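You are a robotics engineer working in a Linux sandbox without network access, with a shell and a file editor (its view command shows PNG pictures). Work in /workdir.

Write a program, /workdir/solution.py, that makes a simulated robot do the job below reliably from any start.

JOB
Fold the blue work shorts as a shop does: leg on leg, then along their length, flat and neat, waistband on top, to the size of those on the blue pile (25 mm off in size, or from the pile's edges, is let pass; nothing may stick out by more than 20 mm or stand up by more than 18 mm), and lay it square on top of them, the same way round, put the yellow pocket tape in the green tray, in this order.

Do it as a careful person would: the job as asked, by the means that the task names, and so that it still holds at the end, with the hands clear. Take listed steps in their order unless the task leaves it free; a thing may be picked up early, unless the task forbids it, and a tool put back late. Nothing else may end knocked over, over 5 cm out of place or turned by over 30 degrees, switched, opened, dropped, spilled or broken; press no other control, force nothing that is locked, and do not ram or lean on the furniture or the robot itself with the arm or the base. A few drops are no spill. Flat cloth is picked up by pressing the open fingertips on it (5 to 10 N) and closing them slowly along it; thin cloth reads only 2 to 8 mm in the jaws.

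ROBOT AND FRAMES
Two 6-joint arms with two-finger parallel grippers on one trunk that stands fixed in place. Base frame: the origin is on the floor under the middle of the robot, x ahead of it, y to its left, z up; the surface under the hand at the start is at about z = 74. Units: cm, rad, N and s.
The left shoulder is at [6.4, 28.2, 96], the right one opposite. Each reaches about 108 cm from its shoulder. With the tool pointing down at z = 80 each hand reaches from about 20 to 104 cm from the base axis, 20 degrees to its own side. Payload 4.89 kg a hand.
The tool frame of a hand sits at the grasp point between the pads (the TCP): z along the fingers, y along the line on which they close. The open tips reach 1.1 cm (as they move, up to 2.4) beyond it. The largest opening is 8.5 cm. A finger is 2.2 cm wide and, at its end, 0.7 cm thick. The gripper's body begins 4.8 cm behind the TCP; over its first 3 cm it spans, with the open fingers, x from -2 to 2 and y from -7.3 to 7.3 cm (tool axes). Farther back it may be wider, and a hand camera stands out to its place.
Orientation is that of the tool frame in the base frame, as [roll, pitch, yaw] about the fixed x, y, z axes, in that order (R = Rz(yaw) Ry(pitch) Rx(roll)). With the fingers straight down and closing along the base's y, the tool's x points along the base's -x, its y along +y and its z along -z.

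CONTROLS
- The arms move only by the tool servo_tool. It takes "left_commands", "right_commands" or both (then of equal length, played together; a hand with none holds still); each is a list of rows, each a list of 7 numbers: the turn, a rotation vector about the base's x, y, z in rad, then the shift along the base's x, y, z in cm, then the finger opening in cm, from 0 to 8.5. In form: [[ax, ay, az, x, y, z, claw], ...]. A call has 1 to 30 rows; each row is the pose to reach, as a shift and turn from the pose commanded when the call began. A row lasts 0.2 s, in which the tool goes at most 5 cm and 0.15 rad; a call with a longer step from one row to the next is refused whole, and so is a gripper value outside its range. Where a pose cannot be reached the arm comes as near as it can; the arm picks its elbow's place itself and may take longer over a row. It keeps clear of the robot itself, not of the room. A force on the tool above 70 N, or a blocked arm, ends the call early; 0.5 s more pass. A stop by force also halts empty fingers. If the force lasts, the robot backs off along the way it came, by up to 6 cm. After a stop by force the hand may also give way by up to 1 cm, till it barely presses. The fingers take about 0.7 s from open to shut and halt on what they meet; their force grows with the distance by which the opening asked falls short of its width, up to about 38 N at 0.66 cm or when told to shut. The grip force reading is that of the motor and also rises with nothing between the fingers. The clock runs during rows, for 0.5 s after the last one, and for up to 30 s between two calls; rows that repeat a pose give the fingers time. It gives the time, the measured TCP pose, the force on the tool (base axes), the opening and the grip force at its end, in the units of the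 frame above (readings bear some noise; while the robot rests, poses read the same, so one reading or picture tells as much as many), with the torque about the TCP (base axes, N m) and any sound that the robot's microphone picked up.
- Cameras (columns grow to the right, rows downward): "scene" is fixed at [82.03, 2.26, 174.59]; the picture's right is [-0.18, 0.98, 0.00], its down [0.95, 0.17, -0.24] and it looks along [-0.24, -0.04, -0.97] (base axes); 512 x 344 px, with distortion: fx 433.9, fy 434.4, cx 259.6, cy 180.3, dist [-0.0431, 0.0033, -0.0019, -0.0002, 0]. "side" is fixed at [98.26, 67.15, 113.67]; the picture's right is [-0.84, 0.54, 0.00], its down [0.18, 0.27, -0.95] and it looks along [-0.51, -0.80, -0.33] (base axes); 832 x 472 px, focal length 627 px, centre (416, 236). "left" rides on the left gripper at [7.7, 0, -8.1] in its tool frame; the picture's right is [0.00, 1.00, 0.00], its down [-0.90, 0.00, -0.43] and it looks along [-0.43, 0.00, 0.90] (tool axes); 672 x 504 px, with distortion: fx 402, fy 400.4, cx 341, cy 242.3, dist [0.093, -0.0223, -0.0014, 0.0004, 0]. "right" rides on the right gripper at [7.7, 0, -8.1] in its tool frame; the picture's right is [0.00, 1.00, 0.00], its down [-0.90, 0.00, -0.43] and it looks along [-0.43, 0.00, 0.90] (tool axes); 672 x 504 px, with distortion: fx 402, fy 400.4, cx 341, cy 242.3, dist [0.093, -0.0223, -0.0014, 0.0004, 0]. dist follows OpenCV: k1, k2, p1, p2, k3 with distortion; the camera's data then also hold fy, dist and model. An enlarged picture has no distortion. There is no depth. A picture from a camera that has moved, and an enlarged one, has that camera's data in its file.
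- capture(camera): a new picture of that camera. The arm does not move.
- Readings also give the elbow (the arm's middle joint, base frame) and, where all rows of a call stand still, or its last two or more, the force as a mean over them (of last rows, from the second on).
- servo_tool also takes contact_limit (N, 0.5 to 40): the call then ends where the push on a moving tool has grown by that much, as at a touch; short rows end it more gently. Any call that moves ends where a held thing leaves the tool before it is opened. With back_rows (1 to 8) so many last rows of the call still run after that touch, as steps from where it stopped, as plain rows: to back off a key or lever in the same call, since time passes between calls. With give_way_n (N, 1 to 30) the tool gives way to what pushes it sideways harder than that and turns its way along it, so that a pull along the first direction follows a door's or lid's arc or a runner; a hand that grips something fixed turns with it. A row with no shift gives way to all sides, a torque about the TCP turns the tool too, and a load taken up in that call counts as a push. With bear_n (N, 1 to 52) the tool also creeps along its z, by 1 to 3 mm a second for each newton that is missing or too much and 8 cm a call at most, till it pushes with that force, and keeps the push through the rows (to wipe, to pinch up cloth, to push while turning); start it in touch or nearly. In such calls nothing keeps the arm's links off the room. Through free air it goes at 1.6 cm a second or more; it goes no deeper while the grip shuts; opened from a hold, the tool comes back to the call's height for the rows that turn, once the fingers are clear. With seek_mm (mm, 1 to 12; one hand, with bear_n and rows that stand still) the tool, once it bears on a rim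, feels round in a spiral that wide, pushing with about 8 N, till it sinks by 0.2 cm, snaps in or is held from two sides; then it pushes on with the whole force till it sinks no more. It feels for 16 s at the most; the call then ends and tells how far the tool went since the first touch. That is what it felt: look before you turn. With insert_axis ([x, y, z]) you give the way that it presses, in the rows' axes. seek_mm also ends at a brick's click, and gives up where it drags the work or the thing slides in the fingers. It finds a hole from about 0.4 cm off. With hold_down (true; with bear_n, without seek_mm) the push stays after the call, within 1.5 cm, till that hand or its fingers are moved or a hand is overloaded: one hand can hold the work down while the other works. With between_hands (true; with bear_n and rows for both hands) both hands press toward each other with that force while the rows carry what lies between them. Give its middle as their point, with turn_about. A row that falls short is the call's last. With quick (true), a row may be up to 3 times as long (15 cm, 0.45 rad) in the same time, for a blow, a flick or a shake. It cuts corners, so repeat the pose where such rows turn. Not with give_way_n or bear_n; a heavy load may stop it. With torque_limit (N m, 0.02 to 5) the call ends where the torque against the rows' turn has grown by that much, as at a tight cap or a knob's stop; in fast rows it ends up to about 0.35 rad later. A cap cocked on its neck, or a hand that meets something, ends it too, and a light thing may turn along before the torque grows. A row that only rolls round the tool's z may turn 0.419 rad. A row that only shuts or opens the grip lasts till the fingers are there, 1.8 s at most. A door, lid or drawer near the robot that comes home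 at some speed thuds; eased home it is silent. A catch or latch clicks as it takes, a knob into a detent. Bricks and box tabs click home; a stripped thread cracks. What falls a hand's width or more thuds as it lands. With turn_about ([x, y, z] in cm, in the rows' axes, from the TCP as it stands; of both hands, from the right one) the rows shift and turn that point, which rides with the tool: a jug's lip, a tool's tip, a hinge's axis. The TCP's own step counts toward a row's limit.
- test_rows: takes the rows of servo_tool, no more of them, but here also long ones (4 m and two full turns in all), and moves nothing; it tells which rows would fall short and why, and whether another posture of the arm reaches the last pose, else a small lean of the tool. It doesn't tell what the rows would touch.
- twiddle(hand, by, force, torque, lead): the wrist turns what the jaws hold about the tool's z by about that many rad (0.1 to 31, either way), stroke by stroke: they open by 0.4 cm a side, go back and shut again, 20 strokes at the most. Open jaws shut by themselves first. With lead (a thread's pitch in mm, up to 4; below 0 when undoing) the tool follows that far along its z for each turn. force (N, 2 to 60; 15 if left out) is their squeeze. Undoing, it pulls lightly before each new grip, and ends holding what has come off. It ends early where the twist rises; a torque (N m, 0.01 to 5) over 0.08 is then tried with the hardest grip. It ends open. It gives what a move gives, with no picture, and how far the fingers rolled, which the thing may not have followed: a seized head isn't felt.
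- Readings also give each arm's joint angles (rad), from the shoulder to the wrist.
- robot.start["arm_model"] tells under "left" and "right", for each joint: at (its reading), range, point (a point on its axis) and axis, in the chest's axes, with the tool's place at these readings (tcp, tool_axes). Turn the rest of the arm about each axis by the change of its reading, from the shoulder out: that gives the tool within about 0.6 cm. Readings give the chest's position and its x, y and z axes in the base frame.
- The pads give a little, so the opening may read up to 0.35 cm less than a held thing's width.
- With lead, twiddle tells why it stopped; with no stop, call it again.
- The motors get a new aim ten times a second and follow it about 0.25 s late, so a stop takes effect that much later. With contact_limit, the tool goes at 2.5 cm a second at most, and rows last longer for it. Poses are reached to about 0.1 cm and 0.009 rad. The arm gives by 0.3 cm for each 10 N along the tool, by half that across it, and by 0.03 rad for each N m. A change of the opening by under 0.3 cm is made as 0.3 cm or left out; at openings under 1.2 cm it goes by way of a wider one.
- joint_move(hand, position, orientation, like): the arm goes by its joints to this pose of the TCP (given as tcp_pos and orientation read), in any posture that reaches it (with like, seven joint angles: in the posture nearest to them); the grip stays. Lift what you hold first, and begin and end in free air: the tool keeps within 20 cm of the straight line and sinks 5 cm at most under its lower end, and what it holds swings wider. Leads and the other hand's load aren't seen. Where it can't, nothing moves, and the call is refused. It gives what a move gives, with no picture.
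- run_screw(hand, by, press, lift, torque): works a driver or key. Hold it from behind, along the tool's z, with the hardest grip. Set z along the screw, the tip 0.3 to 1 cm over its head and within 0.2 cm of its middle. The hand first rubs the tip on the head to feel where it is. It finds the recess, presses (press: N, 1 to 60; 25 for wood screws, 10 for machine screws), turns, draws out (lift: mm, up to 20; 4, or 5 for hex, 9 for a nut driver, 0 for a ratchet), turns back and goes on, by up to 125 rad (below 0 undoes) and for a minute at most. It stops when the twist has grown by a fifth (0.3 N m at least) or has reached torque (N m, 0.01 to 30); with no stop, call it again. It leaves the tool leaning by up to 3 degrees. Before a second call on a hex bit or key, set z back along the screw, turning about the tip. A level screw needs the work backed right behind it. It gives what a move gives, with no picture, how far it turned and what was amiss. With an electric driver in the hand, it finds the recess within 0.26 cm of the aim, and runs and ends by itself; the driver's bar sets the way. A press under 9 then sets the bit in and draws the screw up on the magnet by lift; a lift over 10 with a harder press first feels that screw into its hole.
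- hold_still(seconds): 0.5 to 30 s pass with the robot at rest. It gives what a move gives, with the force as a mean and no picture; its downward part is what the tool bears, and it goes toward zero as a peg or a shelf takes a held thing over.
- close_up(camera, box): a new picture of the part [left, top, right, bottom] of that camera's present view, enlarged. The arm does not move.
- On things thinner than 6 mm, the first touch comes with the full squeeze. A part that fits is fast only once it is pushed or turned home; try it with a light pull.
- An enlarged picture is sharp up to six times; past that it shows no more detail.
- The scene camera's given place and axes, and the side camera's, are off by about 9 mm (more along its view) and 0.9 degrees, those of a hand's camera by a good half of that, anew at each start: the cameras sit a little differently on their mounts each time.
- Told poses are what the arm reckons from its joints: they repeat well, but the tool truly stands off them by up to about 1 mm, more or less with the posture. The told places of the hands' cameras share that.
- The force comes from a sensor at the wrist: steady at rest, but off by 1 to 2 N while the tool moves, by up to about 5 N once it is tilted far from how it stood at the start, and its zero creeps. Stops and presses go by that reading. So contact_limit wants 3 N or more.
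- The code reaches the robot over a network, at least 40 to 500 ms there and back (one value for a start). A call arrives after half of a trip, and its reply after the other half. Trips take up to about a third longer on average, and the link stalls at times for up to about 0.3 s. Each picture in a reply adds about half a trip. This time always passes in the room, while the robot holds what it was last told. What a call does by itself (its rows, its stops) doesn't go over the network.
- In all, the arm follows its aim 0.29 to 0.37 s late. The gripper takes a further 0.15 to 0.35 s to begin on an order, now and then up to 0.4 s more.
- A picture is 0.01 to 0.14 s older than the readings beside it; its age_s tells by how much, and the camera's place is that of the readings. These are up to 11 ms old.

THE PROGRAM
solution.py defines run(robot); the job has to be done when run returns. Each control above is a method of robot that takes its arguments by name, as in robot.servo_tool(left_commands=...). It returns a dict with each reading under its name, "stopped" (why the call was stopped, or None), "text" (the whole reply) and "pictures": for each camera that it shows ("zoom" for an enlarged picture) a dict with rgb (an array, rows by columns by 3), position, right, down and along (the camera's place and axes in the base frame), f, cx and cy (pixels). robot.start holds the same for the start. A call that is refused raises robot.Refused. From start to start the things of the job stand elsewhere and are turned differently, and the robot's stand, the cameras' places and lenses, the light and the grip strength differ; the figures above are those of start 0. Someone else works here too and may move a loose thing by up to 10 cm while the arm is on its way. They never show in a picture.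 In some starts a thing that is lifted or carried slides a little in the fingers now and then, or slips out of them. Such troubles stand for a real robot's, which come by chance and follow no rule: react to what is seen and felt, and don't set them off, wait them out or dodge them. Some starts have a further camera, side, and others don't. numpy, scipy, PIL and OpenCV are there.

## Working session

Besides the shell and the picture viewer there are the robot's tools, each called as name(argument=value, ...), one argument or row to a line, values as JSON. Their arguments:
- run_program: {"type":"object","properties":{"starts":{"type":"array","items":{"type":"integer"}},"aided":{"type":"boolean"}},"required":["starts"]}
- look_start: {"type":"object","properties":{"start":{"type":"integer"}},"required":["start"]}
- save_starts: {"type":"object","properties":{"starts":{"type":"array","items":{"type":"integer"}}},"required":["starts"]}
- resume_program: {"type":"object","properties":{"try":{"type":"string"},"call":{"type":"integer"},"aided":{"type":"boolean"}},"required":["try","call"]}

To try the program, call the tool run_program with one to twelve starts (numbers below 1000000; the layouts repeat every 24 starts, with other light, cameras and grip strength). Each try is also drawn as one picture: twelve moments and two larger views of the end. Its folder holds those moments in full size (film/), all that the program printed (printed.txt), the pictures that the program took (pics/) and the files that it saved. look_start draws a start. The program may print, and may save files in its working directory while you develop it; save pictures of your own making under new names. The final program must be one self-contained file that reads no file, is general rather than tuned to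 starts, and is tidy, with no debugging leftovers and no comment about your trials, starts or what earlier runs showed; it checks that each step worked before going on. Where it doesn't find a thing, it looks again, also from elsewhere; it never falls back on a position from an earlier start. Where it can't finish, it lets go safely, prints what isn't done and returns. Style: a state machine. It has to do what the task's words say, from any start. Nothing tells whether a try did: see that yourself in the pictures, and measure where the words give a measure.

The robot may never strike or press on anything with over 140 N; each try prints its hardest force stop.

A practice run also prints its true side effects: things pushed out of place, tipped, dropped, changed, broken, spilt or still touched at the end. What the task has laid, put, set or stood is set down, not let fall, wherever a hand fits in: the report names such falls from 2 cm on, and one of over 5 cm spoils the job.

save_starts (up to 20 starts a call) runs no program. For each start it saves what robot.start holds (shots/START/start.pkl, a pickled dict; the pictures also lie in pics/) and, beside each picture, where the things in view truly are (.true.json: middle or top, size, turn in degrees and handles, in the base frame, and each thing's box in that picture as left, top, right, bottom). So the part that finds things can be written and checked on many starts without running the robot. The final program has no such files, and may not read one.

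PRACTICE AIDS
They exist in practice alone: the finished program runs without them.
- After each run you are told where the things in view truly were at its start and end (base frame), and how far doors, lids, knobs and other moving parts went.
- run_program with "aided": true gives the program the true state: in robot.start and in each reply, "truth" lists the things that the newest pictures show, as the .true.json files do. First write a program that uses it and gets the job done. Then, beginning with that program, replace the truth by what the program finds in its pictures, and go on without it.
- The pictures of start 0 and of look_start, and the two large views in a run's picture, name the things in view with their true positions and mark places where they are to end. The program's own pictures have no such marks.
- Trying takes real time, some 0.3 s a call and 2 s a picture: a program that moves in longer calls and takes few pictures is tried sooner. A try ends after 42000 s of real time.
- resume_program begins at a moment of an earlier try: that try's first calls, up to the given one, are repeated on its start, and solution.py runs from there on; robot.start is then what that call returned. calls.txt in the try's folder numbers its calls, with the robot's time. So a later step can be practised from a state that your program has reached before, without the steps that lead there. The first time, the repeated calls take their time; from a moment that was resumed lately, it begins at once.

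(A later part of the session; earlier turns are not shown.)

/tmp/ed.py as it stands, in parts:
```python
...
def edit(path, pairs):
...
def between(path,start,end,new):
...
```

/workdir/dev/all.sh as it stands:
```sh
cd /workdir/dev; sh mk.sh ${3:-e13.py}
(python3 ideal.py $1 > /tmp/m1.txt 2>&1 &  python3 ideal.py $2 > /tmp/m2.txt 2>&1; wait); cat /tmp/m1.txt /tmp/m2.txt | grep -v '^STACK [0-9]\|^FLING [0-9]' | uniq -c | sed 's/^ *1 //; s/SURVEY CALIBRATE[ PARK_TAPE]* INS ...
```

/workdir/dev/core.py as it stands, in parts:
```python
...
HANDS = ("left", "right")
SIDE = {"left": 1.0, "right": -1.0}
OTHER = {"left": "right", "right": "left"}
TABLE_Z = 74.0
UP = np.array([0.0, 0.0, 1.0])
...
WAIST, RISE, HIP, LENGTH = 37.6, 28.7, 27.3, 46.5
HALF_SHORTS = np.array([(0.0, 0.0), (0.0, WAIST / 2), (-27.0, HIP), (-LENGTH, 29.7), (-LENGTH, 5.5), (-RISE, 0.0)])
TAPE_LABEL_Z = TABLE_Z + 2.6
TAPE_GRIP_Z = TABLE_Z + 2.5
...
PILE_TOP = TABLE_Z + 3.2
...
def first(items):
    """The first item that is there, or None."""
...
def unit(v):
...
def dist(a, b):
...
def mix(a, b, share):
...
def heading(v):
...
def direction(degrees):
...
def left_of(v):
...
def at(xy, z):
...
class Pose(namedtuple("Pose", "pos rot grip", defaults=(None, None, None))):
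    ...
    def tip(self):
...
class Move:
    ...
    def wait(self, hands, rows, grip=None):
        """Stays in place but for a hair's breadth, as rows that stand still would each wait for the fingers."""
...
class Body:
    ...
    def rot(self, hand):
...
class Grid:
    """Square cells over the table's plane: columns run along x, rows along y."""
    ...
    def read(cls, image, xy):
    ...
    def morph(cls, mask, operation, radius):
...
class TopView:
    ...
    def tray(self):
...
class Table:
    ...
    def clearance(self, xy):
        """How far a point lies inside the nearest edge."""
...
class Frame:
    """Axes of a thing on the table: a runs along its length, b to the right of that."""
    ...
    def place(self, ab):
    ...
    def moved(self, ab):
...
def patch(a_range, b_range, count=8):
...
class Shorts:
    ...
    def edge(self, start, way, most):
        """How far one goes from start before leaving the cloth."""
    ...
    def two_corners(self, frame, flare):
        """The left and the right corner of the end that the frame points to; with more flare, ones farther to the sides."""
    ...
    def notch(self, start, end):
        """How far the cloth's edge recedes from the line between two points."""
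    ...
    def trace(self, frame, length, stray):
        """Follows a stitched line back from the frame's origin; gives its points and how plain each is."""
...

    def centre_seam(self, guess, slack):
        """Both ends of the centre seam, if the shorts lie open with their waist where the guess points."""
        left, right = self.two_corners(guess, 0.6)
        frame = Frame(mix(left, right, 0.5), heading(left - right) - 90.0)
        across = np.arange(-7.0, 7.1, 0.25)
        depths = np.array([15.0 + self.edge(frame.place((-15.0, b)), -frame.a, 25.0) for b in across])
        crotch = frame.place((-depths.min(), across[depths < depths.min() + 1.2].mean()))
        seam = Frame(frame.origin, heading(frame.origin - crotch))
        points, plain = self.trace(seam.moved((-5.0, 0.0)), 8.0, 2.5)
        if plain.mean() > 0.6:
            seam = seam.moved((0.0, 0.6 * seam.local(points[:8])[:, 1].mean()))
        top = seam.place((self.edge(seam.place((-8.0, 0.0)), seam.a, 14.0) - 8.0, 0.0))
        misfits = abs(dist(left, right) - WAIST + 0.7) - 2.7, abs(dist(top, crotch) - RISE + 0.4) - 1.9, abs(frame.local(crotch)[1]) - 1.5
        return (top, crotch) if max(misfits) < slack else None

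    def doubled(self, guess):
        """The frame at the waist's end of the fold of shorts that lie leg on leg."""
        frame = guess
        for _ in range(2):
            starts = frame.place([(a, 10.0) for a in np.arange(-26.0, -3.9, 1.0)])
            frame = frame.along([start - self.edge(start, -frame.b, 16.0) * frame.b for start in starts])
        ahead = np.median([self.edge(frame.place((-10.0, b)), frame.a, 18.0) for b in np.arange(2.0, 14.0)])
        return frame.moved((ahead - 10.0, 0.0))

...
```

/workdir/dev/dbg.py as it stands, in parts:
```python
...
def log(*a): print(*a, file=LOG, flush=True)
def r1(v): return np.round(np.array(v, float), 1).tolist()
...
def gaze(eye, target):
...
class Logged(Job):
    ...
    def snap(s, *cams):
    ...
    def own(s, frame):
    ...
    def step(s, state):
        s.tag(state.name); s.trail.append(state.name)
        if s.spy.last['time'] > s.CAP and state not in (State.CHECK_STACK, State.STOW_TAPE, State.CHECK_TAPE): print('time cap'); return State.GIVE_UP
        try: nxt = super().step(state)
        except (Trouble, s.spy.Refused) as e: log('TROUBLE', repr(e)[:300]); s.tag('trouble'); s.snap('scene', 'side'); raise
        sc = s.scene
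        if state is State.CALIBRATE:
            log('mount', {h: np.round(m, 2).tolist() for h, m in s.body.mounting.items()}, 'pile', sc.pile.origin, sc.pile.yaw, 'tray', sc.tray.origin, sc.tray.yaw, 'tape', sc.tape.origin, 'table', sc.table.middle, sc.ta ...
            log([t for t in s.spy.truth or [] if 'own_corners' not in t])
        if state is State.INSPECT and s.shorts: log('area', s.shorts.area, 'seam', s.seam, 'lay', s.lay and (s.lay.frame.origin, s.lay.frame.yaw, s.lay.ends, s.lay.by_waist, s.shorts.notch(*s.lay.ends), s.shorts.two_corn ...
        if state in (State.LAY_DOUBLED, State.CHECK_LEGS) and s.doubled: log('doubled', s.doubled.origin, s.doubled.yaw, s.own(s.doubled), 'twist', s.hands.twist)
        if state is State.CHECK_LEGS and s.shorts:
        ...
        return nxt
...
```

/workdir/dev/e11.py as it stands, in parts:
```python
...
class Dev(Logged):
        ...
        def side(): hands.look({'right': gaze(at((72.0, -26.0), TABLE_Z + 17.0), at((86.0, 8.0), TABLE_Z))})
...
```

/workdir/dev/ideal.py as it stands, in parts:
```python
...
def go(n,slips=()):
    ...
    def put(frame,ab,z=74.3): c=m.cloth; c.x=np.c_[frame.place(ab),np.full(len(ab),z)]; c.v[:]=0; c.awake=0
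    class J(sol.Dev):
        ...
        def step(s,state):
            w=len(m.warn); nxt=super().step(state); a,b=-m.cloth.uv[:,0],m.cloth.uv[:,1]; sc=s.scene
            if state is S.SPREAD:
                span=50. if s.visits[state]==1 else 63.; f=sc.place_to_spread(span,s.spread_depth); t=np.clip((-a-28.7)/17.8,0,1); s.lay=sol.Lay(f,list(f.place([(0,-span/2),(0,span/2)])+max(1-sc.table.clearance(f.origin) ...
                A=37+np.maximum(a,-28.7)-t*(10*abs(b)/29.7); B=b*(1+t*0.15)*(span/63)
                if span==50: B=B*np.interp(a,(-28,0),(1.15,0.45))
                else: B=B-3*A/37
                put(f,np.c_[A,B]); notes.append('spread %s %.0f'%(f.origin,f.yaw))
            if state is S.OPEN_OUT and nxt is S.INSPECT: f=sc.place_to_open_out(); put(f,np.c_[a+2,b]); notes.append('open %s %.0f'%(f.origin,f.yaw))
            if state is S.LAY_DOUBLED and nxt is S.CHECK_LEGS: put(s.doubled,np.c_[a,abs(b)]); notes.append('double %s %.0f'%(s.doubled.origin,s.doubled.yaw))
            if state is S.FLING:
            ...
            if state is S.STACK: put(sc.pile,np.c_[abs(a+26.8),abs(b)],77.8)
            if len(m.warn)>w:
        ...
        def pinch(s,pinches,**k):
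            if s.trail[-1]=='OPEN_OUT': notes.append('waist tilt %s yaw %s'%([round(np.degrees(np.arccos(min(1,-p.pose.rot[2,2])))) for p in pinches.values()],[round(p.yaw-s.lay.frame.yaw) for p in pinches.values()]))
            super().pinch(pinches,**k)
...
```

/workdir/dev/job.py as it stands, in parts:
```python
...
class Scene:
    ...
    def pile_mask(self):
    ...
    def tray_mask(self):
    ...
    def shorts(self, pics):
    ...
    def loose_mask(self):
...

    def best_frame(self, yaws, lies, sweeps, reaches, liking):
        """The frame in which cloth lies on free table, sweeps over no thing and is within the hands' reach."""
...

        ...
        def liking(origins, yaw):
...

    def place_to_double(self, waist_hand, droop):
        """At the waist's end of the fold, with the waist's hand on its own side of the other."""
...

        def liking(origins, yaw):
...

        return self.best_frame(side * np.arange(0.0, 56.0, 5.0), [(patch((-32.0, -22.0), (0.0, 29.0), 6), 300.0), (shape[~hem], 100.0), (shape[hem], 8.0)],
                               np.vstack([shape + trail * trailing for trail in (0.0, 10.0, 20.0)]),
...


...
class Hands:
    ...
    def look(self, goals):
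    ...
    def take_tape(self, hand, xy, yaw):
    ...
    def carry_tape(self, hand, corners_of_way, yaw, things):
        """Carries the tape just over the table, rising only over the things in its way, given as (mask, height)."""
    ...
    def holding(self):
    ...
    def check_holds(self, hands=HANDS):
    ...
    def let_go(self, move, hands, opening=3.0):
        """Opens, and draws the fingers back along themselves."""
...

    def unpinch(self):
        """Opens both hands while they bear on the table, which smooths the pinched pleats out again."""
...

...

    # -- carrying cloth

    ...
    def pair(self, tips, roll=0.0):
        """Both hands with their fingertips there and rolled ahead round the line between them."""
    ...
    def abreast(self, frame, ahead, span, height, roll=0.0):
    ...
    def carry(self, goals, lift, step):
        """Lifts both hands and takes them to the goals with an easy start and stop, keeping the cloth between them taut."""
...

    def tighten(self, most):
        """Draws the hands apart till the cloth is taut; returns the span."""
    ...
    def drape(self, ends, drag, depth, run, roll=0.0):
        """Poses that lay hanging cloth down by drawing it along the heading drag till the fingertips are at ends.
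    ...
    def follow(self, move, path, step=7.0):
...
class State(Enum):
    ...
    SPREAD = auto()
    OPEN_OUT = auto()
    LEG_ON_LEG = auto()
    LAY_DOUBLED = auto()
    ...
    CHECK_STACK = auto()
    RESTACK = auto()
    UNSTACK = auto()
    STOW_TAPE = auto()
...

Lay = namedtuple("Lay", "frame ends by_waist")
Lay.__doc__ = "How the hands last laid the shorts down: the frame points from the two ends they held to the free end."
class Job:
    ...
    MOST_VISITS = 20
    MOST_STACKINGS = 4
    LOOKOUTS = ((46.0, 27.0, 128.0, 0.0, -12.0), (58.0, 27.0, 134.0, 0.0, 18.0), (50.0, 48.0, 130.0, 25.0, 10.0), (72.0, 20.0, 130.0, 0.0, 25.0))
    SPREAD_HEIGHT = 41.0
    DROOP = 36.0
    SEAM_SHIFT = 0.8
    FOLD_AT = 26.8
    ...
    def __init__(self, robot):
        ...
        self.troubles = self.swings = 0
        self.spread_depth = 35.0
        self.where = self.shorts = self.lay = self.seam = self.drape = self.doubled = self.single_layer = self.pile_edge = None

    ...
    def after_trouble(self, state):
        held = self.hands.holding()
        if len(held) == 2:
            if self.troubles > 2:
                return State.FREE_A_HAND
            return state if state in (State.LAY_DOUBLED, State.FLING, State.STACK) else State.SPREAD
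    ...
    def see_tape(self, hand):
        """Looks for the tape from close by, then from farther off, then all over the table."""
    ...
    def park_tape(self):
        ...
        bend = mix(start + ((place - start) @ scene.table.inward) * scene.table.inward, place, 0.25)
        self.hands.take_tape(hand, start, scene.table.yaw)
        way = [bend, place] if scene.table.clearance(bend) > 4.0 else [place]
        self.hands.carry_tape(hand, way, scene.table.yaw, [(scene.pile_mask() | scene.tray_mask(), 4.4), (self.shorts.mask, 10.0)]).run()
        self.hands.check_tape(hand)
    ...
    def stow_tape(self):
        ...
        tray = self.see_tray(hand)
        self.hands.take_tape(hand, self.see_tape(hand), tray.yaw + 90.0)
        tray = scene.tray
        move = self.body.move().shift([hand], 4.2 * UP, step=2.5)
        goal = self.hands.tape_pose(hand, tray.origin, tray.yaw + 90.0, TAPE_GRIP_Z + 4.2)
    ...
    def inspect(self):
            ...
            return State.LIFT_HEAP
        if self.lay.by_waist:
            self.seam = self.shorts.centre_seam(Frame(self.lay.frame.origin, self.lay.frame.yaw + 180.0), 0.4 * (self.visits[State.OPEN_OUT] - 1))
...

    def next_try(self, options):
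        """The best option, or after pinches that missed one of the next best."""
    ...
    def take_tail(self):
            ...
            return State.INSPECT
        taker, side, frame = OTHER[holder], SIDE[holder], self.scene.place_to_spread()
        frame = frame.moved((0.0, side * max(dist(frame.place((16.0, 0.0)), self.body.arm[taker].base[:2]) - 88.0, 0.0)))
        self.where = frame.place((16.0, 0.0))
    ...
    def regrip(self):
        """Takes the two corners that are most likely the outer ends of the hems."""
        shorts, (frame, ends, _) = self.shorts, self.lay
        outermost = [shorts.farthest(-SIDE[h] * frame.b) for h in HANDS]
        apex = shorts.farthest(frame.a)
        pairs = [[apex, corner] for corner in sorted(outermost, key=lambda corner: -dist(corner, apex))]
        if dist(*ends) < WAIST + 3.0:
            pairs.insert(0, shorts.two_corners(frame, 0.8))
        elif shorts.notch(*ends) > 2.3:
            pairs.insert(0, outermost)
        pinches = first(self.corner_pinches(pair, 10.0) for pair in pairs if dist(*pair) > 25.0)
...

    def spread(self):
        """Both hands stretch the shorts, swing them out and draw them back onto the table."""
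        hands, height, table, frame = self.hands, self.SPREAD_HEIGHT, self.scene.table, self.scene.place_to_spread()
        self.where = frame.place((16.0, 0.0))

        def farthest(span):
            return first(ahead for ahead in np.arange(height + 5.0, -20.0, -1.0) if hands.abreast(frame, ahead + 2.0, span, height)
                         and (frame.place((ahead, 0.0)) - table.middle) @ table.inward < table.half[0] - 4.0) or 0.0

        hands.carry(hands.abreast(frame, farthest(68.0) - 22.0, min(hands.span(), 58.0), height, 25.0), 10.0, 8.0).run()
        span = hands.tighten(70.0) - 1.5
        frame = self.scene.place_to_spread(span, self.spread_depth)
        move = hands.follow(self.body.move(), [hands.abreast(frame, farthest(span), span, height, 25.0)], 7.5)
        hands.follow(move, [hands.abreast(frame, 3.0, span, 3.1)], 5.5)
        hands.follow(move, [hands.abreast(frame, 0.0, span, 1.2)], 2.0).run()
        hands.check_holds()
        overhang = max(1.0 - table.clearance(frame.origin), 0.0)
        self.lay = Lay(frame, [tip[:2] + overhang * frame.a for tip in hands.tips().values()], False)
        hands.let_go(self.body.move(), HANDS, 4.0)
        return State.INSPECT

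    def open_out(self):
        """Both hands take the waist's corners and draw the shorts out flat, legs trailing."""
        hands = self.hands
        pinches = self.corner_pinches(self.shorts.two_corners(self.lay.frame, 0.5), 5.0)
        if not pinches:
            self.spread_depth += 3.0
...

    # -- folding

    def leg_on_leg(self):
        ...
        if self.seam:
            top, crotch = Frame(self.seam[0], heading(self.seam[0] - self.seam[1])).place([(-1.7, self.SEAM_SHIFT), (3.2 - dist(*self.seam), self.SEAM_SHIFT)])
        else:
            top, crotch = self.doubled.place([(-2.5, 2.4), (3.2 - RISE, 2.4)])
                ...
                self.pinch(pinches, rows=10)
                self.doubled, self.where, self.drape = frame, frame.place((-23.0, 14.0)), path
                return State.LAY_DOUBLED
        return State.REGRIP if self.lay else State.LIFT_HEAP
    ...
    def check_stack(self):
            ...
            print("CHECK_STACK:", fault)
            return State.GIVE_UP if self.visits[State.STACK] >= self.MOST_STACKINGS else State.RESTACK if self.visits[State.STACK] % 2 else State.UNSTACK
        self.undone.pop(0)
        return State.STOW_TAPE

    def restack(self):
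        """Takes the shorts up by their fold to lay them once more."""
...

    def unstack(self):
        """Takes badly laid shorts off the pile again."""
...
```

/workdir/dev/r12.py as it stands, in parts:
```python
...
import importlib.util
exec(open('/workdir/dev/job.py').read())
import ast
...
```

View /tmp/a.png

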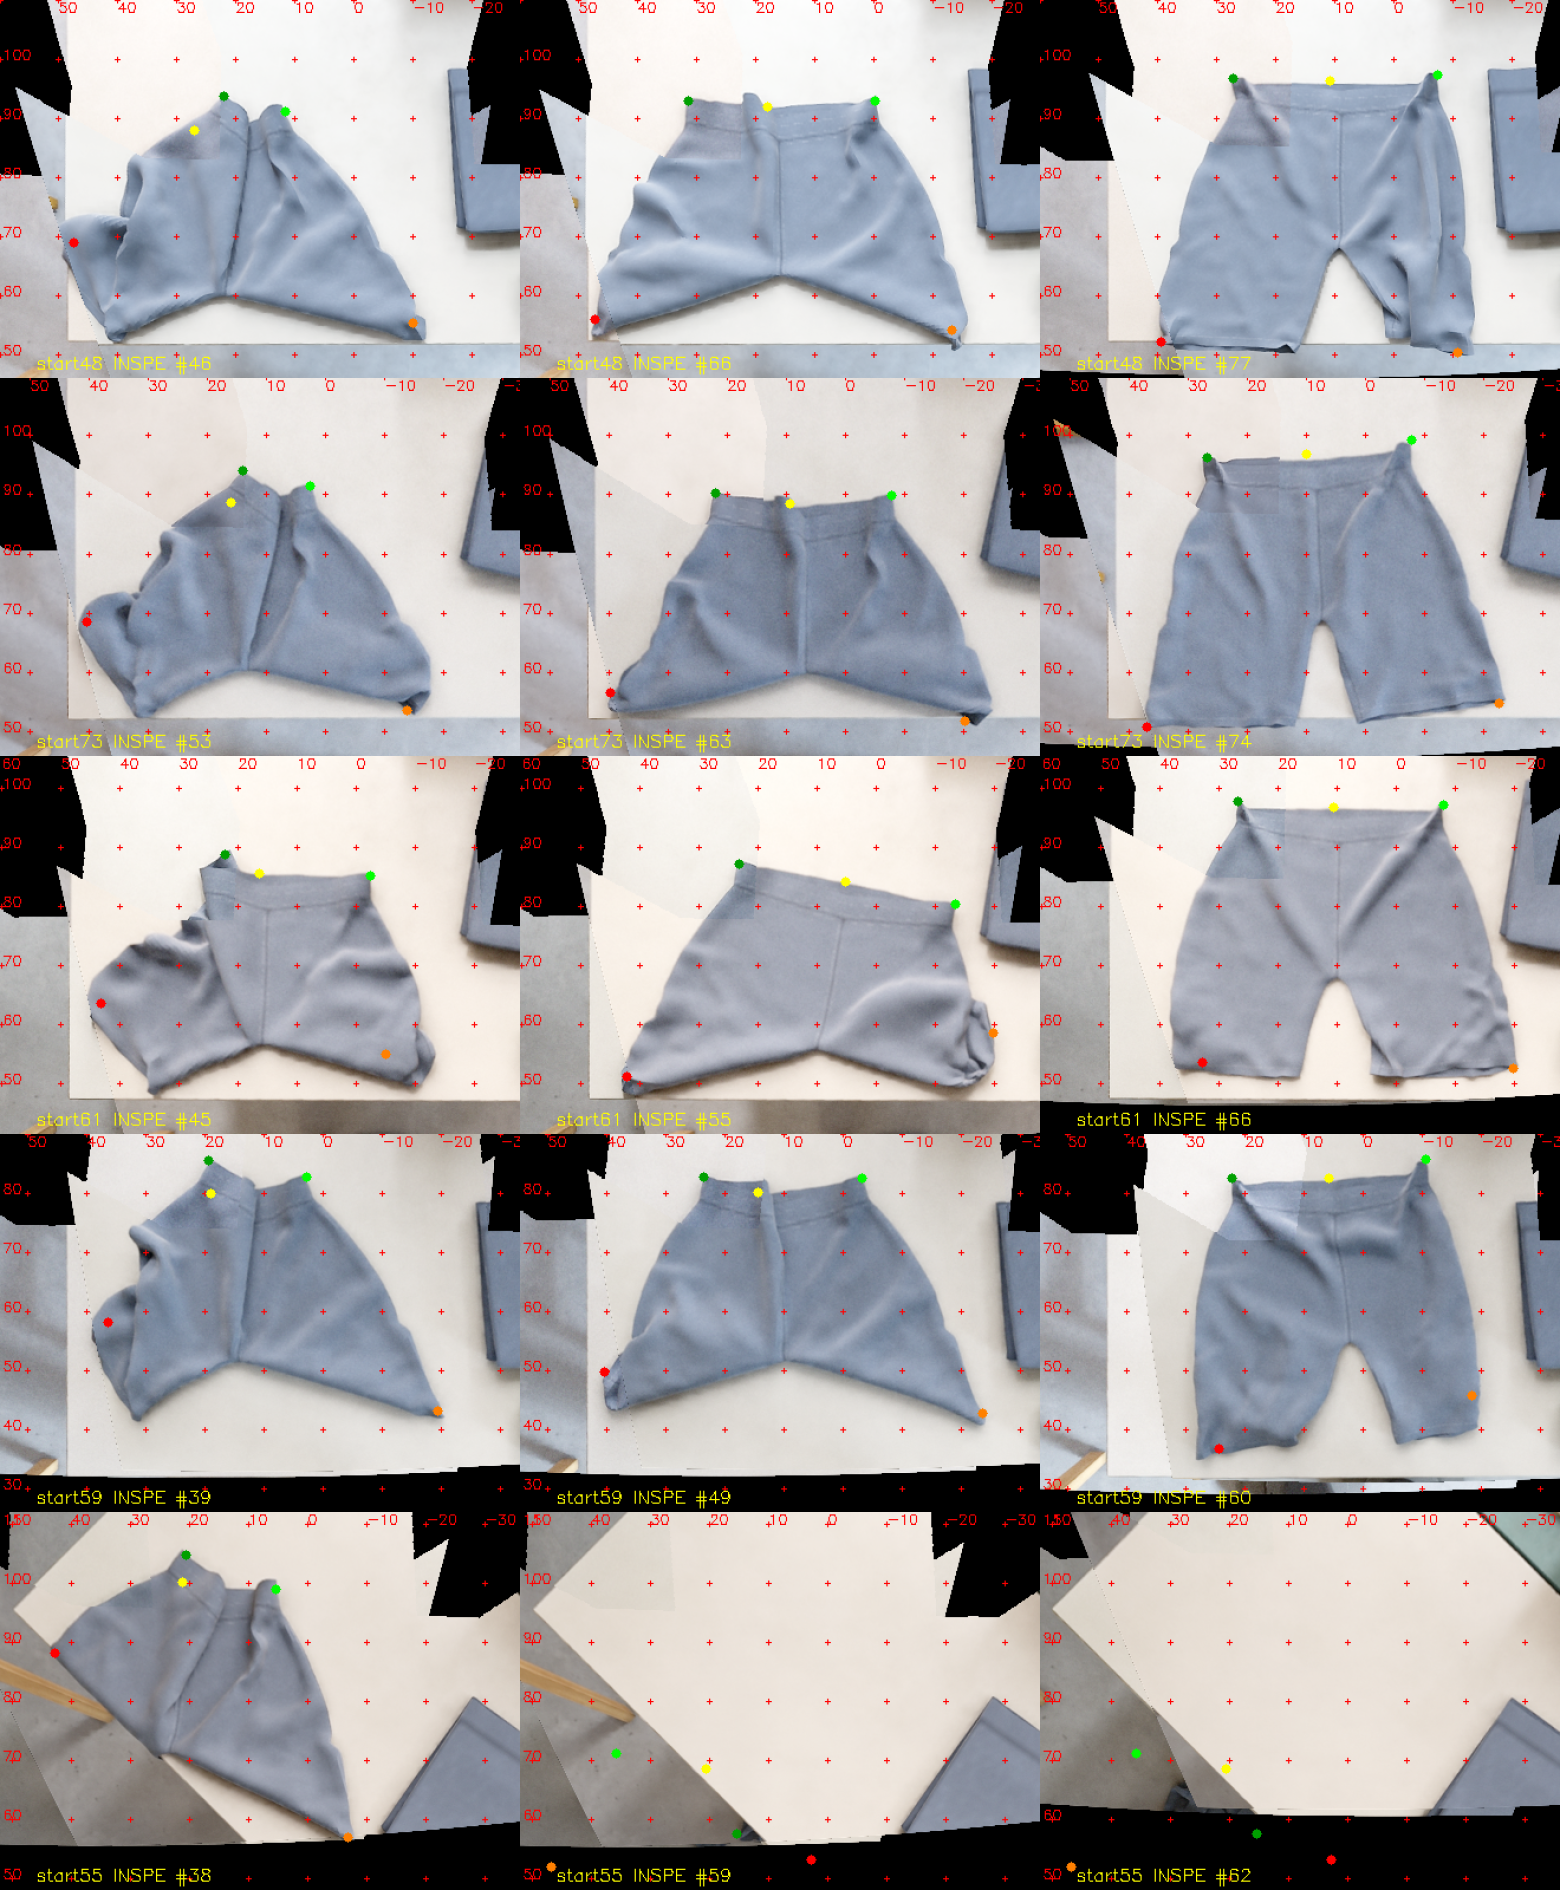

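```bash
cd /workdir/dev; cat /tmp/ed.py; cat > /tmp/p1.py <<'E'
exec(open('/tmp/ed.py').read())
C,J='/workdir/dev/core.py','/workdir/dev/job.py'
between(C,'    def centre_seam(self, guess, slack):','    def doubled(self, guess):','''    def centre_seam(self, guess):
        """The frame at the waist's end of the centre seam, and the crotch, of shorts that lie with their waist where the guess points."""
        left, right = self.two_corners(guess, 0.4)
        frame = Frame(mix(left, right, 0.5), heading(left - right) - 90.0)
        across = np.arange(-8.0, 8.1, 0.25)
        depths = np.array([15.0 + self.edge(frame.place((-15.0, b)), -frame.a, 25.0) for b in across])
        crotch = frame.place((-depths.min(), across[depths < depths.min() + 0.8].mean()))
        seam = Frame(frame.origin, heading(frame.origin - crotch))
        points, plain = self.trace(seam.moved((-5.0, 0.0)), 8.0, 3.5)
        if plain.mean() > 0.6:
            seam = Frame(crotch, heading(points[:8].mean(0) - crotch)).moved((dist(seam.origin, crotch), 0.0))
        return seam.moved((self.edge(seam.place((-8.0, 0.0)), seam.a, 14.0) - 8.0, 0.0)), crotch

    def widths(self, seam):
        """By how much each half is wider than a flat one, from the waist down to the thigh."""
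        return np.array([[14.0 + self.edge(seam.place((a, 14.0 * side)), side * seam.b, 20.0) - width
                          for a, width in HALF_WIDTHS] for side in (-1.0, 1.0)])

''')
edit(C,[("TAPE_LABEL_Z = TABLE_Z","HALF_WIDTHS = ((-2.5, 19.0), (-12.0, 22.8), (-22.0, 26.0), (-32.0, 28.0))\nTAPE_LABEL_Z = TABLE_Z")])
between(J,'    def best_frame(self','    def place_to_double(self','''    def tape_yaw(self, liked):
        """The heading nearest to the liked one at which the open fingers stay clear of the tray and the pile."""
        outside, xy = Grid.outside(self.pile_mask() | self.tray_mask()), self.tape.origin
        yaws = [liked] if outside(xy) < 0.0 else liked + np.array([0.0, 30.0, -30.0, 60.0, -60.0, 90.0])
        return max(yaws, key=lambda yaw: min(*outside(xy + np.outer((-4.7, 4.7), left_of(direction(yaw)))), 3.0))

    def best_frame(self, yaws, lies, sweeps, reaches, liking, overhang=-2.0):
        """The frame in which cloth lies on free table, sweeps over no thing and is within the hands' reach."""
        origins = Grid.XY[::8, ::8].reshape(-1, 2)
        origins = origins[(self.table.clearance(origins) > -overhang) & (origins[:, 0] < 106.0)]
        pile, loose = Grid.morph(self.pile_mask(), cv2.MORPH_DILATE, 2.5), Grid.morph(self.loose_mask(), cv2.MORPH_DILATE, 7.0)
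        off_table, fragile = self.table.clearance(Grid.XY) < 1.0, np.where(loose, 2.0, 0.1 * pile)
        best = (np.inf,)
        for yaw in yaws:
            frame = Frame((0.0, 0.0), yaw)
            cost = liking(origins, yaw) + 400.0 * Grid.read(fragile, origins[:, None] + frame.place(sweeps)).mean(1)
            for points, weight in lies:
                places = origins[:, None] + frame.place(points)
                cost += weight * Grid.read(off_table, places).mean(1) + 3.0 * max(weight, 40.0) * Grid.read(pile | loose, places).mean(1)
            for hand, point, limit, weight in reaches:
                over = np.linalg.norm(origins + frame.place(point) - self.arm[hand].base[:2], axis=1) - limit
                cost += weight * (np.maximum(over, 0.0) + 0.08 * np.maximum(over + 10.0, 0.0))
            best = min(best, (cost.min(), yaw, *origins[np.argmin(cost)]))
        return Frame(best[2:], best[1])

    def place_to_spread(self, by_hems=False):
        """At the middle of the edge that the hands hold, with the cloth ahead of it.

        Only shorts held by their hems may hang over the table's edge, as far as it takes to bring their seam within reach.
        """
        shape = patch((0.0, 44.0), (-1.0, 1.0), 9)
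        shape[:, 1] *= np.interp(shape[:, 0], (0.0, 16.0, 44.0), (29.0, 28.0, 19.0))
        shape[:, 1] -= 0.0 if by_hems else np.interp(shape[:, 0], (0.0, 16.0, 44.0), (0.0, 5.0, 3.0))
        held = shape[:, 0] < 6.0
        reaches = [(h, (0.0, -27.0 * SIDE[h]), 95.0, 3.0) for h in HANDS]
        reaches += [("right", (19.0, 0.0), 91.0, 3.0), ("left", (43.0, 0.0), 98.0, 3.0)] if by_hems else [("left", (36.0, 0.0), 98.0, 1.0)]
        return self.best_frame(self.table.yaw + np.arange(-15.0, 31.0, 5.0), [(shape[~held], 150.0), (shape[held], 20.0 if by_hems else 150.0)],
                               shape, reaches, lambda o, yaw: 0.05 * (abs(yaw) + np.abs(o[:, 1])) + 0.3 * np.maximum(44.0 - o[:, 0], 0.0),
                               6.0 if by_hems else -2.0)

''')
edit(J,[("(shape[hem], 8.0)]","(shape[hem], 35.0)]"),
("    OPEN_OUT = auto()\n",""),("    RESTACK = auto()\n",""),
('Lay = namedtuple("Lay", "frame ends by_waist")','Lay = namedtuple("Lay", "frame ends")'),
("    MOST_STACKINGS = 4\n","    MOST_TROUBLES = 6\n    MOST_STACKINGS = 2\n"),
("    SPREAD_HEIGHT = 41.0\n","    HEM_SPAN = 54.5\n    UPENDED = 78.0\n"),
("SEAM_SHIFT = 0.8","SEAM_SHIFT = 0.3"),
("        self.spread_depth = 35.0\n","        self.by_hems = False\n"),
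("self.seam = self.drape = self.doubled","self.seam = self.waist_hand = self.drape = self.doubled"),
("        held = self.hands.holding()\n        if len(held) == 2:","        held = self.hands.holding()\n        if self.troubles > self.MOST_TROUBLES:\n            return State.GIVE_UP\n        if len(held) == 2:"),
("        self.hands.take_tape(hand, start, scene.table.yaw)\n","        yaw = scene.tape_yaw(scene.table.yaw)\n        self.hands.take_tape(hand, start, yaw)\n"),
("carry_tape(hand, way, scene.table.yaw, ","carry_tape(hand, way, yaw, "),
("        self.hands.take_tape(hand, self.see_tape(hand), tray.yaw + 90.0)\n        tray = scene.tray\n","        self.hands.take_tape(hand, self.see_tape(hand), scene.tape_yaw(tray.yaw + 90.0))\n        tray = scene.tray\n"),
("        taker, side, frame = OTHER[holder], SIDE[holder], self.scene.place_to_spread()\n","        taker, side, frame, self.by_hems = OTHER[holder], SIDE[holder], self.scene.place_to_spread(), False\n"),
("        shorts, (frame, ends, _) = self.shorts, self.lay\n","        shorts, (frame, ends) = self.shorts, self.lay\n"),
("        if dist(*ends) < WAIST + 3.0:\n            pairs.insert(0, shorts.two_corners(frame, 0.8))\n        elif shorts.notch(*ends) > 2.3:\n",
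 "        self.by_hems = dist(*ends) > WAIST + 3.0 and shorts.notch(*ends) > 2.3\n        if dist(*ends) < WAIST + 3.0:\n            pairs.insert(0, shorts.two_corners(frame, 0.8))\n        elif self.by_hems:\n"),
("            return State.GIVE_UP if self.visits[State.STACK] >= self.MOST_STACKINGS else State.RESTACK if self.visits[State.STACK] % 2 else State.UNSTACK\n",
 "            return State.UNSTACK if self.visits[State.STACK] < self.MOST_STACKINGS else State.STOW_TAPE\n"),
])
between(J,"        if self.lay.by_waist:","    def next_try(self",'''        self.seam = seam, crotch = self.shorts.centre_seam(self.lay.frame)
        widths, slack = self.shorts.widths(seam), min(0.7 * (self.visits[State.SPREAD] - 2), 2.5)
        flat = abs(dist(seam.origin, crotch) - RISE + 0.3) < 2.0 and -2.8 - slack < widths.min() and widths.max() < 4.0 + slack
        return State.LEG_ON_LEG if flat else State.REGRIP

''')
between(J,"    def spread(self):","    # -- folding",'''    def spread(self):
        """Both hands open the shorts to their natural width, swing them out and draw them back onto the table."""
        hands, table, frame = self.hands, self.scene.table, self.scene.place_to_spread(self.by_hems)
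        height, self.where = 47.0 if self.by_hems else 42.0, frame.place((19.0, 0.0))
        farthest = first(ahead for ahead in np.arange(height + 5.0, -20.0, -1.0) if hands.abreast(frame, ahead + 2.0, self.HEM_SPAN, height)
                         and (frame.place((ahead, 0.0)) - table.middle) @ table.inward < table.half[0] - 4.0) or 0.0
        hands.carry(hands.abreast(frame, farthest - 24.0, min(hands.span(), self.HEM_SPAN - 3.0), height, 25.0), 10.0, 8.0).run()
        span = hands.tighten(self.HEM_SPAN + 1.5) - 1.5
        stations = ((farthest, height, 25.0, 7.5), (farthest - 16.0, height - 14.0, 17.0, 5.5), (3.0, 3.1, 0.0, 5.5), (0.0, 1.2, 0.0, 2.0))
        move = self.body.move()
        for ahead, level, roll, step in stations:
            hands.follow(move, [hands.abreast(frame, ahead, span, level, roll)], step)
        move.run()
        hands.check_holds()
        overhang = max(1.0 - table.clearance(frame.origin), 0.0)
        self.lay = Lay(frame, [tip[:2] + overhang * frame.a for tip in hands.tips().values()])
        hands.let_go(self.body.move(), HANDS, 4.0)
        return State.INSPECT

''')
edit(J,[("            top, crotch = Frame(self.seam[0], heading(self.seam[0] - self.seam[1])).place([(-1.7, self.SEAM_SHIFT), (3.2 - dist(*self.seam), self.SEAM_SHIFT)])\n",
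"            seam, notch = self.seam\n            top, crotch = seam.place([(-1.7, self.SEAM_SHIFT), (3.2 - dist(seam.origin, notch), self.SEAM_SHIFT)])\n"),
("                self.doubled, self.where, self.drape = frame, frame.place((-23.0, 14.0)), path\n","                self.doubled, self.where, self.drape, self.waist_hand = frame, frame.place((-23.0, 14.0)), path, waist_hand\n"),
("""        hands = self.hands
        hands.carry(self.drape[0], 32.0, 6.0).wait(HANDS, 3).run()
""","""        \"\"\"The shorts rise waist first, so that their legs fall free, and are then drawn out on their side.\"\"\"
        hands = self.hands
        if hands.tips()[self.waist_hand][2] < TABLE_Z + 12.0:
            hands.upend(self.waist_hand, self.UPENDED).wait(HANDS, 3).run()
            hands.check_holds()
        hands.carry(self.drape[0], 8.0, 6.0).wait(HANDS, 3).run()
"""),
("    def tighten(self, most):",'''    def upend(self, upper, slope):
        """Raises one hand over the other, till the line between them has that slope, and then both."""
        tips, lower, span = self.tips(), OTHER[upper], self.span()
        way = at(unit((tips[upper] - tips[lower])[:2]), 0.0)

        def poses(height, advance):
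            angle = np.radians(slope * min((height - 4.0) / 13.0, 1.0))
            low = at(tips[lower], TABLE_Z + height) + advance * span * (1.0 - np.cos(angle)) * way
            return self.pair({lower: low, upper: low + span * (np.cos(angle) * way + np.sin(angle) * UP)})

        paths = ([poses(height, advance) for height in (*np.arange(5.5, 17.1, 1.44), 21.0, 25.0, 29.0, 33.0)] for advance in (0.6, 0.3, 0.0, -0.3))
        return self.follow(self.body.move(), first(path for path in paths if all(path) and min(map(self.body.gap, path)) > self.LEAST_GAP))

    def tighten(self, most):'''),
])
between(J,"    def restack(self):","    def unstack(self):","")
between(J,"    def unpinch(self):","    # -- carrying cloth","")
E
python3 /tmp/p1.py
python3 - <<'E'
exec(open('/tmp/ed.py').read())
edit('/workdir/dev/dbg.py',[("log('area', s.shorts.area, 'seam', s.seam, 'lay', s.lay and (s.lay.frame.origin, s.lay.frame.yaw, s.lay.ends, s.lay.by_waist, s.shorts.notch(*s.lay.ends), s.shorts.two_corners(s.lay.frame, 0.5)))",
"log('area', s.shorts.area, 'seam', s.seam and (s.seam[0].origin, s.seam[0].yaw, s.seam[1], dist(s.seam[0].origin, s.seam[1]), r1(s.shorts.widths(s.seam[0]))), 'lay', s.lay and (s.lay.frame.origin, s.lay.frame.yaw, s.lay.ends, s.shorts.notch(*s.lay.ends)))")])
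E
cat > e14.py <<'E'
class Dev(Logged):
    CAP = 230.0
    MOST_STACKINGS = 1
    SLOPES = {}
    def __init__(s, robot):
        super().__init__(robot); s.UPENDED = s.SLOPES.get(s.layout, s.UPENDED); old = s.hands.check_holds; s.n = 0
        def check(hands=HANDS):
            if s.spy.tag == 'LAY_DOUBLED' and s.hands.tips()['left'][2] > 90: s.snap('side', 'scene', 'left', 'right')
            old(hands)
        s.hands.check_holds = check
    def low(s, eye, target):
        old = s.spy.tag; s.spy.tag = 'low'
        try:
            goal = gaze(eye, target)
            hand = first(h for h in HANDS if s.body.arm[h].reaches(goal.pos, goal.rot))
            if hand: s.hands.look({hand: goal})
        except Trouble as e: log('no low view', e)
        s.snap('side'); s.spy.tag = old
    def step(s, state):
        if state in (State.FOLD, State.FLING, State.STACK, State.LAY_DOUBLED, State.CHECK_LEGS, State.LEG_ON_LEG): s.CAP += 14
        nxt = super().step(state)
        if state in (State.FLING, State.STACK): log('on pile', s.own(s.scene.pile)); print(state.name, s.swings, nxt.name, s.own(s.scene.pile)[:120])
        if state is State.CHECK_LEGS: print('doubled', nxt.name, s.own(s.doubled)[:120])
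        if state is State.CHECK_STACK:
            log('truth', s.spy.truth); P = s.scene.pile
            s.low(at(P.place((-2.0, -36.0)), TABLE_Z + 16.0), at(P.place((12.0, 10.0)), PILE_TOP))
        return nxt
def run(robot): Dev(robot).run()
E
python3 - <<'E'
exec(open('/tmp/ed.py').read())
between('/workdir/dev/ideal.py',"            if state is S.SPREAD:","            if state is S.LAY_DOUBLED",'''            if state is S.SPREAD:
                span=50. if s.visits[state]==1 else 54.5; f=sc.place_to_spread(s.by_hems); t=np.clip((-a-28.7)/17.8,0,1); s.lay=sol.Lay(f,list(f.place([(0,-span/2),(0,span/2)])+max(1-sc.table.clearance(f.origin),0)*f.a))
                if span==50: A=37+np.maximum(a,-28.7)-t*(10*abs(b)/29.7); B=b*(1+t*0.15)*(span/63)*np.interp(a,(-28,0),(1.15,0.45))
                else: A=44.4+np.maximum(a,-28.7-17.8*abs(b)/29.7); B=b
                put(f,np.c_[A,B]); notes.append('spread %s %.0f over %.0f'%(f.origin,f.yaw,-sc.table.clearance(f.origin)))
''')
edit('/workdir/dev/ideal.py',[("if s.trail[-1]=='OPEN_OUT': notes.append('waist tilt %s yaw %s'%([round(np.degrees(np.arccos(min(1,-p.pose.rot[2,2])))) for p in pinches.values()],[round(p.yaw-s.lay.frame.yaw) for p in pinches.values()]))",
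"if s.trail[-1] in ('LEG_ON_LEG','FOLD'): notes.append('tilt %s'%([round(np.degrees(np.arccos(min(1,-p.pose.rot[2,2])))) for p in pinches.values()]))"),
("notes.append('double %s %.0f'%(s.doubled.origin,s.doubled.yaw))","notes.append('double %s %.0f hem %s'%(s.doubled.origin,s.doubled.yaw,sc.table.clearance(s.doubled.place([(-46.5,5.5),(-46.5,29.7)]))))")])
E
sed -i 's/e13.py/e14.py/; s/OPEN_OUT INSPECT LEG_ON_LEG/LEG_ON_LEG/; s/\\|^FLING \[0-9\]/\\|^FLING [0-9]\\|^doubled/' all.sh; time sh all.sh 0,1,2,3,4,5,6,7,8,9,10,11 12,13,14,15,16,17,18,19,20,21,22,23
```

```text
import re
def edit(path, pairs):
    s=open(path).read()
    for old,new in pairs:
        assert s.count(old)==1,(s.count(old),old)
        s=s.replace(old,new)
    open(path,'w').write(s)
def between(path,start,end,new):
    s=open(path).read(); assert s.count(start)==1,(s.count(start),start); i=s.index(start); j=s.index(end,i+len(start)) if end else len(s)
    open(path,'w').write(s[:i]+new+s[j:])
.. REGRIP SPREAD INSPECT OK t 204
## layout 0 reach 20.0 | spread [55.  8.] -0 over -3 | spread [53. 12.] -0 over -1 | run50 | tilt [10, 20] | double [99. 28.] 5 hem [1.3 3.5] | WARN LAY_DOUBLED ['call 72 row 8 right body low 74.5'] | tilt [0, 0] | lanes 0 11
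.. REGRIP SPREAD INSPECT OK t 206
## layout 1 reach 12.0 | spread [55.  2.] 0 over -3 | spread [53.  4.] 0 over -1 | run50 | tilt [20, 20] | double [99. 22.] 5 hem [1.4 3.5] | tilt [0, 0] | lanes 11 11
.. REGRIP SPREAD INSPECT OK t 205
## layout 2 reach 20.0 | spread [65. 18.] -0 over -3 | spread [57. 18.] 5 over 5 | run50 | tilt [15, 20] | double [97. 34.] 5 hem [-10.8  -8.6] | WARN LAY_DOUBLED ['call 72 row 7 right body low 74.8', 'call 72 row 8 right body low 74.4'] | tilt [0, 0] | lanes 0 0
.. REGRIP SPREAD INSPECT OK t 205
## layout 3 reach 17.0 | spread [49.  8.] 0 over -2 | spread [49. 10.] 0 over -2 | run50 | tilt [5, 10] | double [95. 28.] 5 hem [2.2 4.3] | tilt [0, 0] | lanes 11 11
.. REGRIP SPREAD INSPECT OK t 205
## layout 4 reach 20.0 | spread [55. 18.] -0 over -3 | spread [53. 22.] -0 over -1 | run50 | tilt [5, 10] | double [99. 38.] 5 hem [1.3 3.5] | tilt [0, 0] | lanes 0 0
.. REGRIP SPREAD INSPECT OK t 204
## layout 5 reach 20.0 | spread [59. 10.] 0 over -2 | spread [57. 10.] 10 over -0 | run50 | tilt [15, 20] | double [105.  22.] 0 hem [1.6 1.6] | WARN LAY_DOUBLED ['call 72 row 8 right body low 74.8'] | tilt [0, 0] | lanes 11 11
.. REGRIP SPREAD INSPECT OK t 195
## layout 6 reach 20.0 | spread [37. 12.] 0 over -15 | spread [37. 12.] 0 over -15 | run50 | tilt [0, 10] | double [75. 46.] 20 hem [11.2 19.5] | WARN LAY_DOUBLED ['call 64 row 7 gap -3.9', 'call 64 row 8 gap -4.1'] | WARN CHECK_LEGS ['call 65 row 0 gap -6.9', 'call 65 row 1 gap -10.4'] | tilt [0, 0] | lanes 10 10
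     20 LAY_DOUBLED: the arms cannot lay the cloth there
Not done: fold the shorts and lay them on the pile
Not done: put the tape in the tray
.. REGRIP SPREAD INSPECT LEG_ON_LEG LAY_DOUBLED LAY_DOUBLED LAY_DOUBLED FREE_A_HAND TAKE_TAIL SPREAD INSPECT LEG_ON_LEG REGRIP SPREAD INSPECT LEG_ON_LEG LAY_DOUBLED LAY_DOUBLED LAY_DOUBLED FREE_A_HAND TAKE_TAIL SPREAD INSPECT LEG_ON_LEG REGRIP SPREAD INSPECT LEG_ON_LEG LAY_DOUBLED LAY_DOUBLED LAY_DOUBLED FREE_A_HAND TAKE_TAIL SPREAD INSPECT LEG_ON_LEG REGRIP SPREAD INSPECT LEG_ON_LEG LAY_DOUBLED LAY_DOUBLED LAY_DOUBLED FREE_A_HAND TAKE_TAIL SPREAD INSPECT LEG_ON_LEG REGRIP LIFT_HEAP TAKE_TAIL SPREAD INSPECT LEG_ON_
## layout 7 reach None | WARN CALIBRATE ['call 10 row 2 left unreachable [ 85.  21. 106.]', 'call 10 row 3 left unreachable [ 86.  22. 103.]'] | spread [69. 20.] -45 over -3 | spread [63. 24.] -45 over 4 | run50 | tilt [0, 20] | spread [69. 20.] -45 over -3 | spread [63. 24.] -45 over 4 | run50 | tilt [0, 20] | spread [69. 20.] -45 over -3 | spread [63. 24.] -45 over 4 | run50 | tilt [0, 20] | spread [69. 20.] -45 over -3 | spread [63. 24.] -45 over 4 | run50 | tilt [0, 20] | spread [69. 20.] -45 over -3 | spread [
     20 LAY_DOUBLED: the arms cannot lay the cloth there
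Not done: fold the shorts and lay them on the pile
Not done: put the tape in the tray
.. REGRIP SPREAD INSPECT LEG_ON_LEG LAY_DOUBLED LAY_DOUBLED LAY_DOUBLED FREE_A_HAND TAKE_TAIL SPREAD INSPECT LEG_ON_LEG REGRIP SPREAD INSPECT LEG_ON_LEG LAY_DOUBLED LAY_DOUBLED LAY_DOUBLED FREE_A_HAND TAKE_TAIL SPREAD INSPECT LEG_ON_LEG REGRIP SPREAD INSPECT LEG_ON_LEG LAY_DOUBLED LAY_DOUBLED LAY_DOUBLED FREE_A_HAND TAKE_TAIL SPREAD INSPECT LEG_ON_LEG REGRIP SPREAD INSPECT LEG_ON_LEG LAY_DOUBLED LAY_DOUBLED LAY_DOUBLED FREE_A_HAND TAKE_TAIL SPREAD INSPECT LEG_ON_LEG REGRIP LIFT_HEAP TAKE_TAIL SPREAD INSPECT LEG_ON_
## layout 8 reach None | WARN CALIBRATE ['call 10 row 2 left unreachable [ 87.  33. 106.]', 'call 10 row 3 left unreachable [ 88.  34. 103.]'] | spread [69. 20.] -45 over -3 | spread [65. 26.] -55 over 4 | WARN SPREAD ['call 47 row 2 left unreachable [ 92.  34. 123.]', 'call 47 row 3 left unreachable [ 93.  35. 123.]'] | run50 | tilt [0, 0] | spread [69. 20.] -45 over -3 | spread [65. 26.] -55 over 4 | run50 | tilt [0, 0] | spread [69. 20.] -45 over -3 | spread [65. 26.] -55 over 4 | run50 | tilt [0, 0] | spread [6
.. REGRIP SPREAD INSPECT OK t 204
## layout 9 reach 20.0 | spread [59. 10.] 0 over -2 | spread [57. 12.] 5 over -0 | run50 | tilt [15, 20] | double [105.  22.] 0 hem [1.6 1.6] | WARN LAY_DOUBLED ['call 72 row 8 right body low 74.8'] | tilt [0, 0] | lanes 11 11
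.. REGRIP SPREAD INSPECT OK t 189
## layout 10 reach 18.0 | spread [55.  4.] 0 over -3 | spread [53.  8.] 0 over -1 | run50 | tilt [15, 20] | double [99. 24.] 5 hem [1.4 3.5] | tilt [0, 0] | lanes 8 11
.. REGRIP SPREAD INSPECT OK t 195
## layout 11 reach 20.0 | spread [45.  2.] 0 over -13 | spread [45. 10.] 0 over -13 | run50 | tilt [5, 0] | double [89. 24.] 5 hem [11.2 13.3] | tilt [0, 0] | lanes 8 8
.. REGRIP SPREAD INSPECT OK t 207
## layout 12 reach 17.0 | spread [49.  8.] 0 over -2 | spread [49. 10.] 0 over -2 | run50 | tilt [5, 10] | double [95. 28.] 5 hem [2.2 4.3] | tilt [0, 0] | lanes 0 0
.. REGRIP SPREAD INSPECT OK t 189
## layout 13 reach 16.0 | spread [51.  8.] 0 over -4 | spread [49. 10.] 0 over -2 | run50 | tilt [5, 10] | double [95. 28.] 5 hem [2.2 4.3] | tilt [0, 0] | lanes 11 11
.. REGRIP SPREAD INSPECT OK t 203
## layout 14 reach 18.0 | spread [61. 20.] 0 over -4 | spread [53. 22.] 0 over 4 | run50 | tilt [5, 10] | double [105.  32.] 0 hem [1.5 1.5] | tilt [0, 0] | lanes 11 11
.. REGRIP SPREAD INSPECT OK t 189
## layout 15 reach 20.0 | spread [55. 12.] -0 over -3 | spread [53. 16.] -0 over -1 | run50 | tilt [5, 10] | double [99. 30.] 5 hem [1.3 3.5] | tilt [0, 0] | lanes 11 11
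.. REGRIP SPREAD INSPECT OK t 206
## layout 16 reach 20.0 | spread [55.  2.] 0 over -3 | spread [53.  6.] 0 over -1 | run50 | tilt [15, 20] | double [99. 22.] 5 hem [1.4 3.5] | tilt [0, 0] | lanes 11 11
.. REGRIP SPREAD INSPECT OK t 203
## layout 17 reach 20.0 | spread [51. 14.] 0 over -4 | spread [49. 18.] 0 over -2 | run50 | tilt [0, 10] | double [95. 34.] 5 hem [2.2 4.3] | tilt [0, 0] | lanes 11 11
.. REGRIP SPREAD INSPECT OK t 205
## layout 18 reach 20.0 | spread [55. 18.] -0 over -3 | spread [53. 22.] -0 over -1 | run50 | tilt [5, 10] | double [99. 38.] 5 hem [1.3 3.5] | tilt [0, 0] | lanes 11 11
.. REGRIP SPREAD INSPECT OK t 205
## layout 19 reach 16.0 | spread [49.  8.] 0 over -2 | spread [49. 10.] 0 over -2 | run50 | tilt [5, 10] | double [95. 28.] 5 hem [2.2 4.3] | tilt [0, 0] | lanes 11 11
.. REGRIP SPREAD INSPECT OK t 206
## layout 20 reach 20.0 | spread [61. 18.] 0 over -4 | spread [53. 18.] 0 over 4 | run50 | tilt [5, 10] | double [105.  32.] 0 hem [1.5 1.5] | tilt [0, 0] | lanes 0 0
.. REGRIP SPREAD INSPECT OK t 196
## layout 21 reach 18.0 | spread [45. 10.] 0 over -13 | spread [45. 12.] 0 over -13 | run50 | tilt [5, 0] | double [89. 30.] 5 hem [11.2 13.3] | tilt [0, 0] | lanes 4 4
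.. REGRIP SPREAD INSPECT OK t 203
## layout 22 reach 20.0 | spread [55. 16.] -0 over -3 | spread [53. 20.] -0 over -1 | run50 | tilt [5, 10] | double [99. 32.] 5 hem [1.3 3.5] | WARN LAY_DOUBLED ['call 72 row 7 right body low 74.9', 'call 72 row 8 right body low 74.5'] | tilt [0, 0] | lanes 0 0
.. REGRIP SPREAD INSPECT OK t 209
## layout 23 reach 19.0 | spread [61.  6.] 0 over -4 | spread [61.  6.] 20 over -4 | run50 | tilt [20, 20] | double [103.  26.] 10 hem [1.2 5.4] | WARN LAY_DOUBLED ['call 75 row 8 right body low 74.9'] | tilt [0, 0] | lanes 11 11
real	2m43.438s
user	4m29.729s
sys	0m10.878s
```

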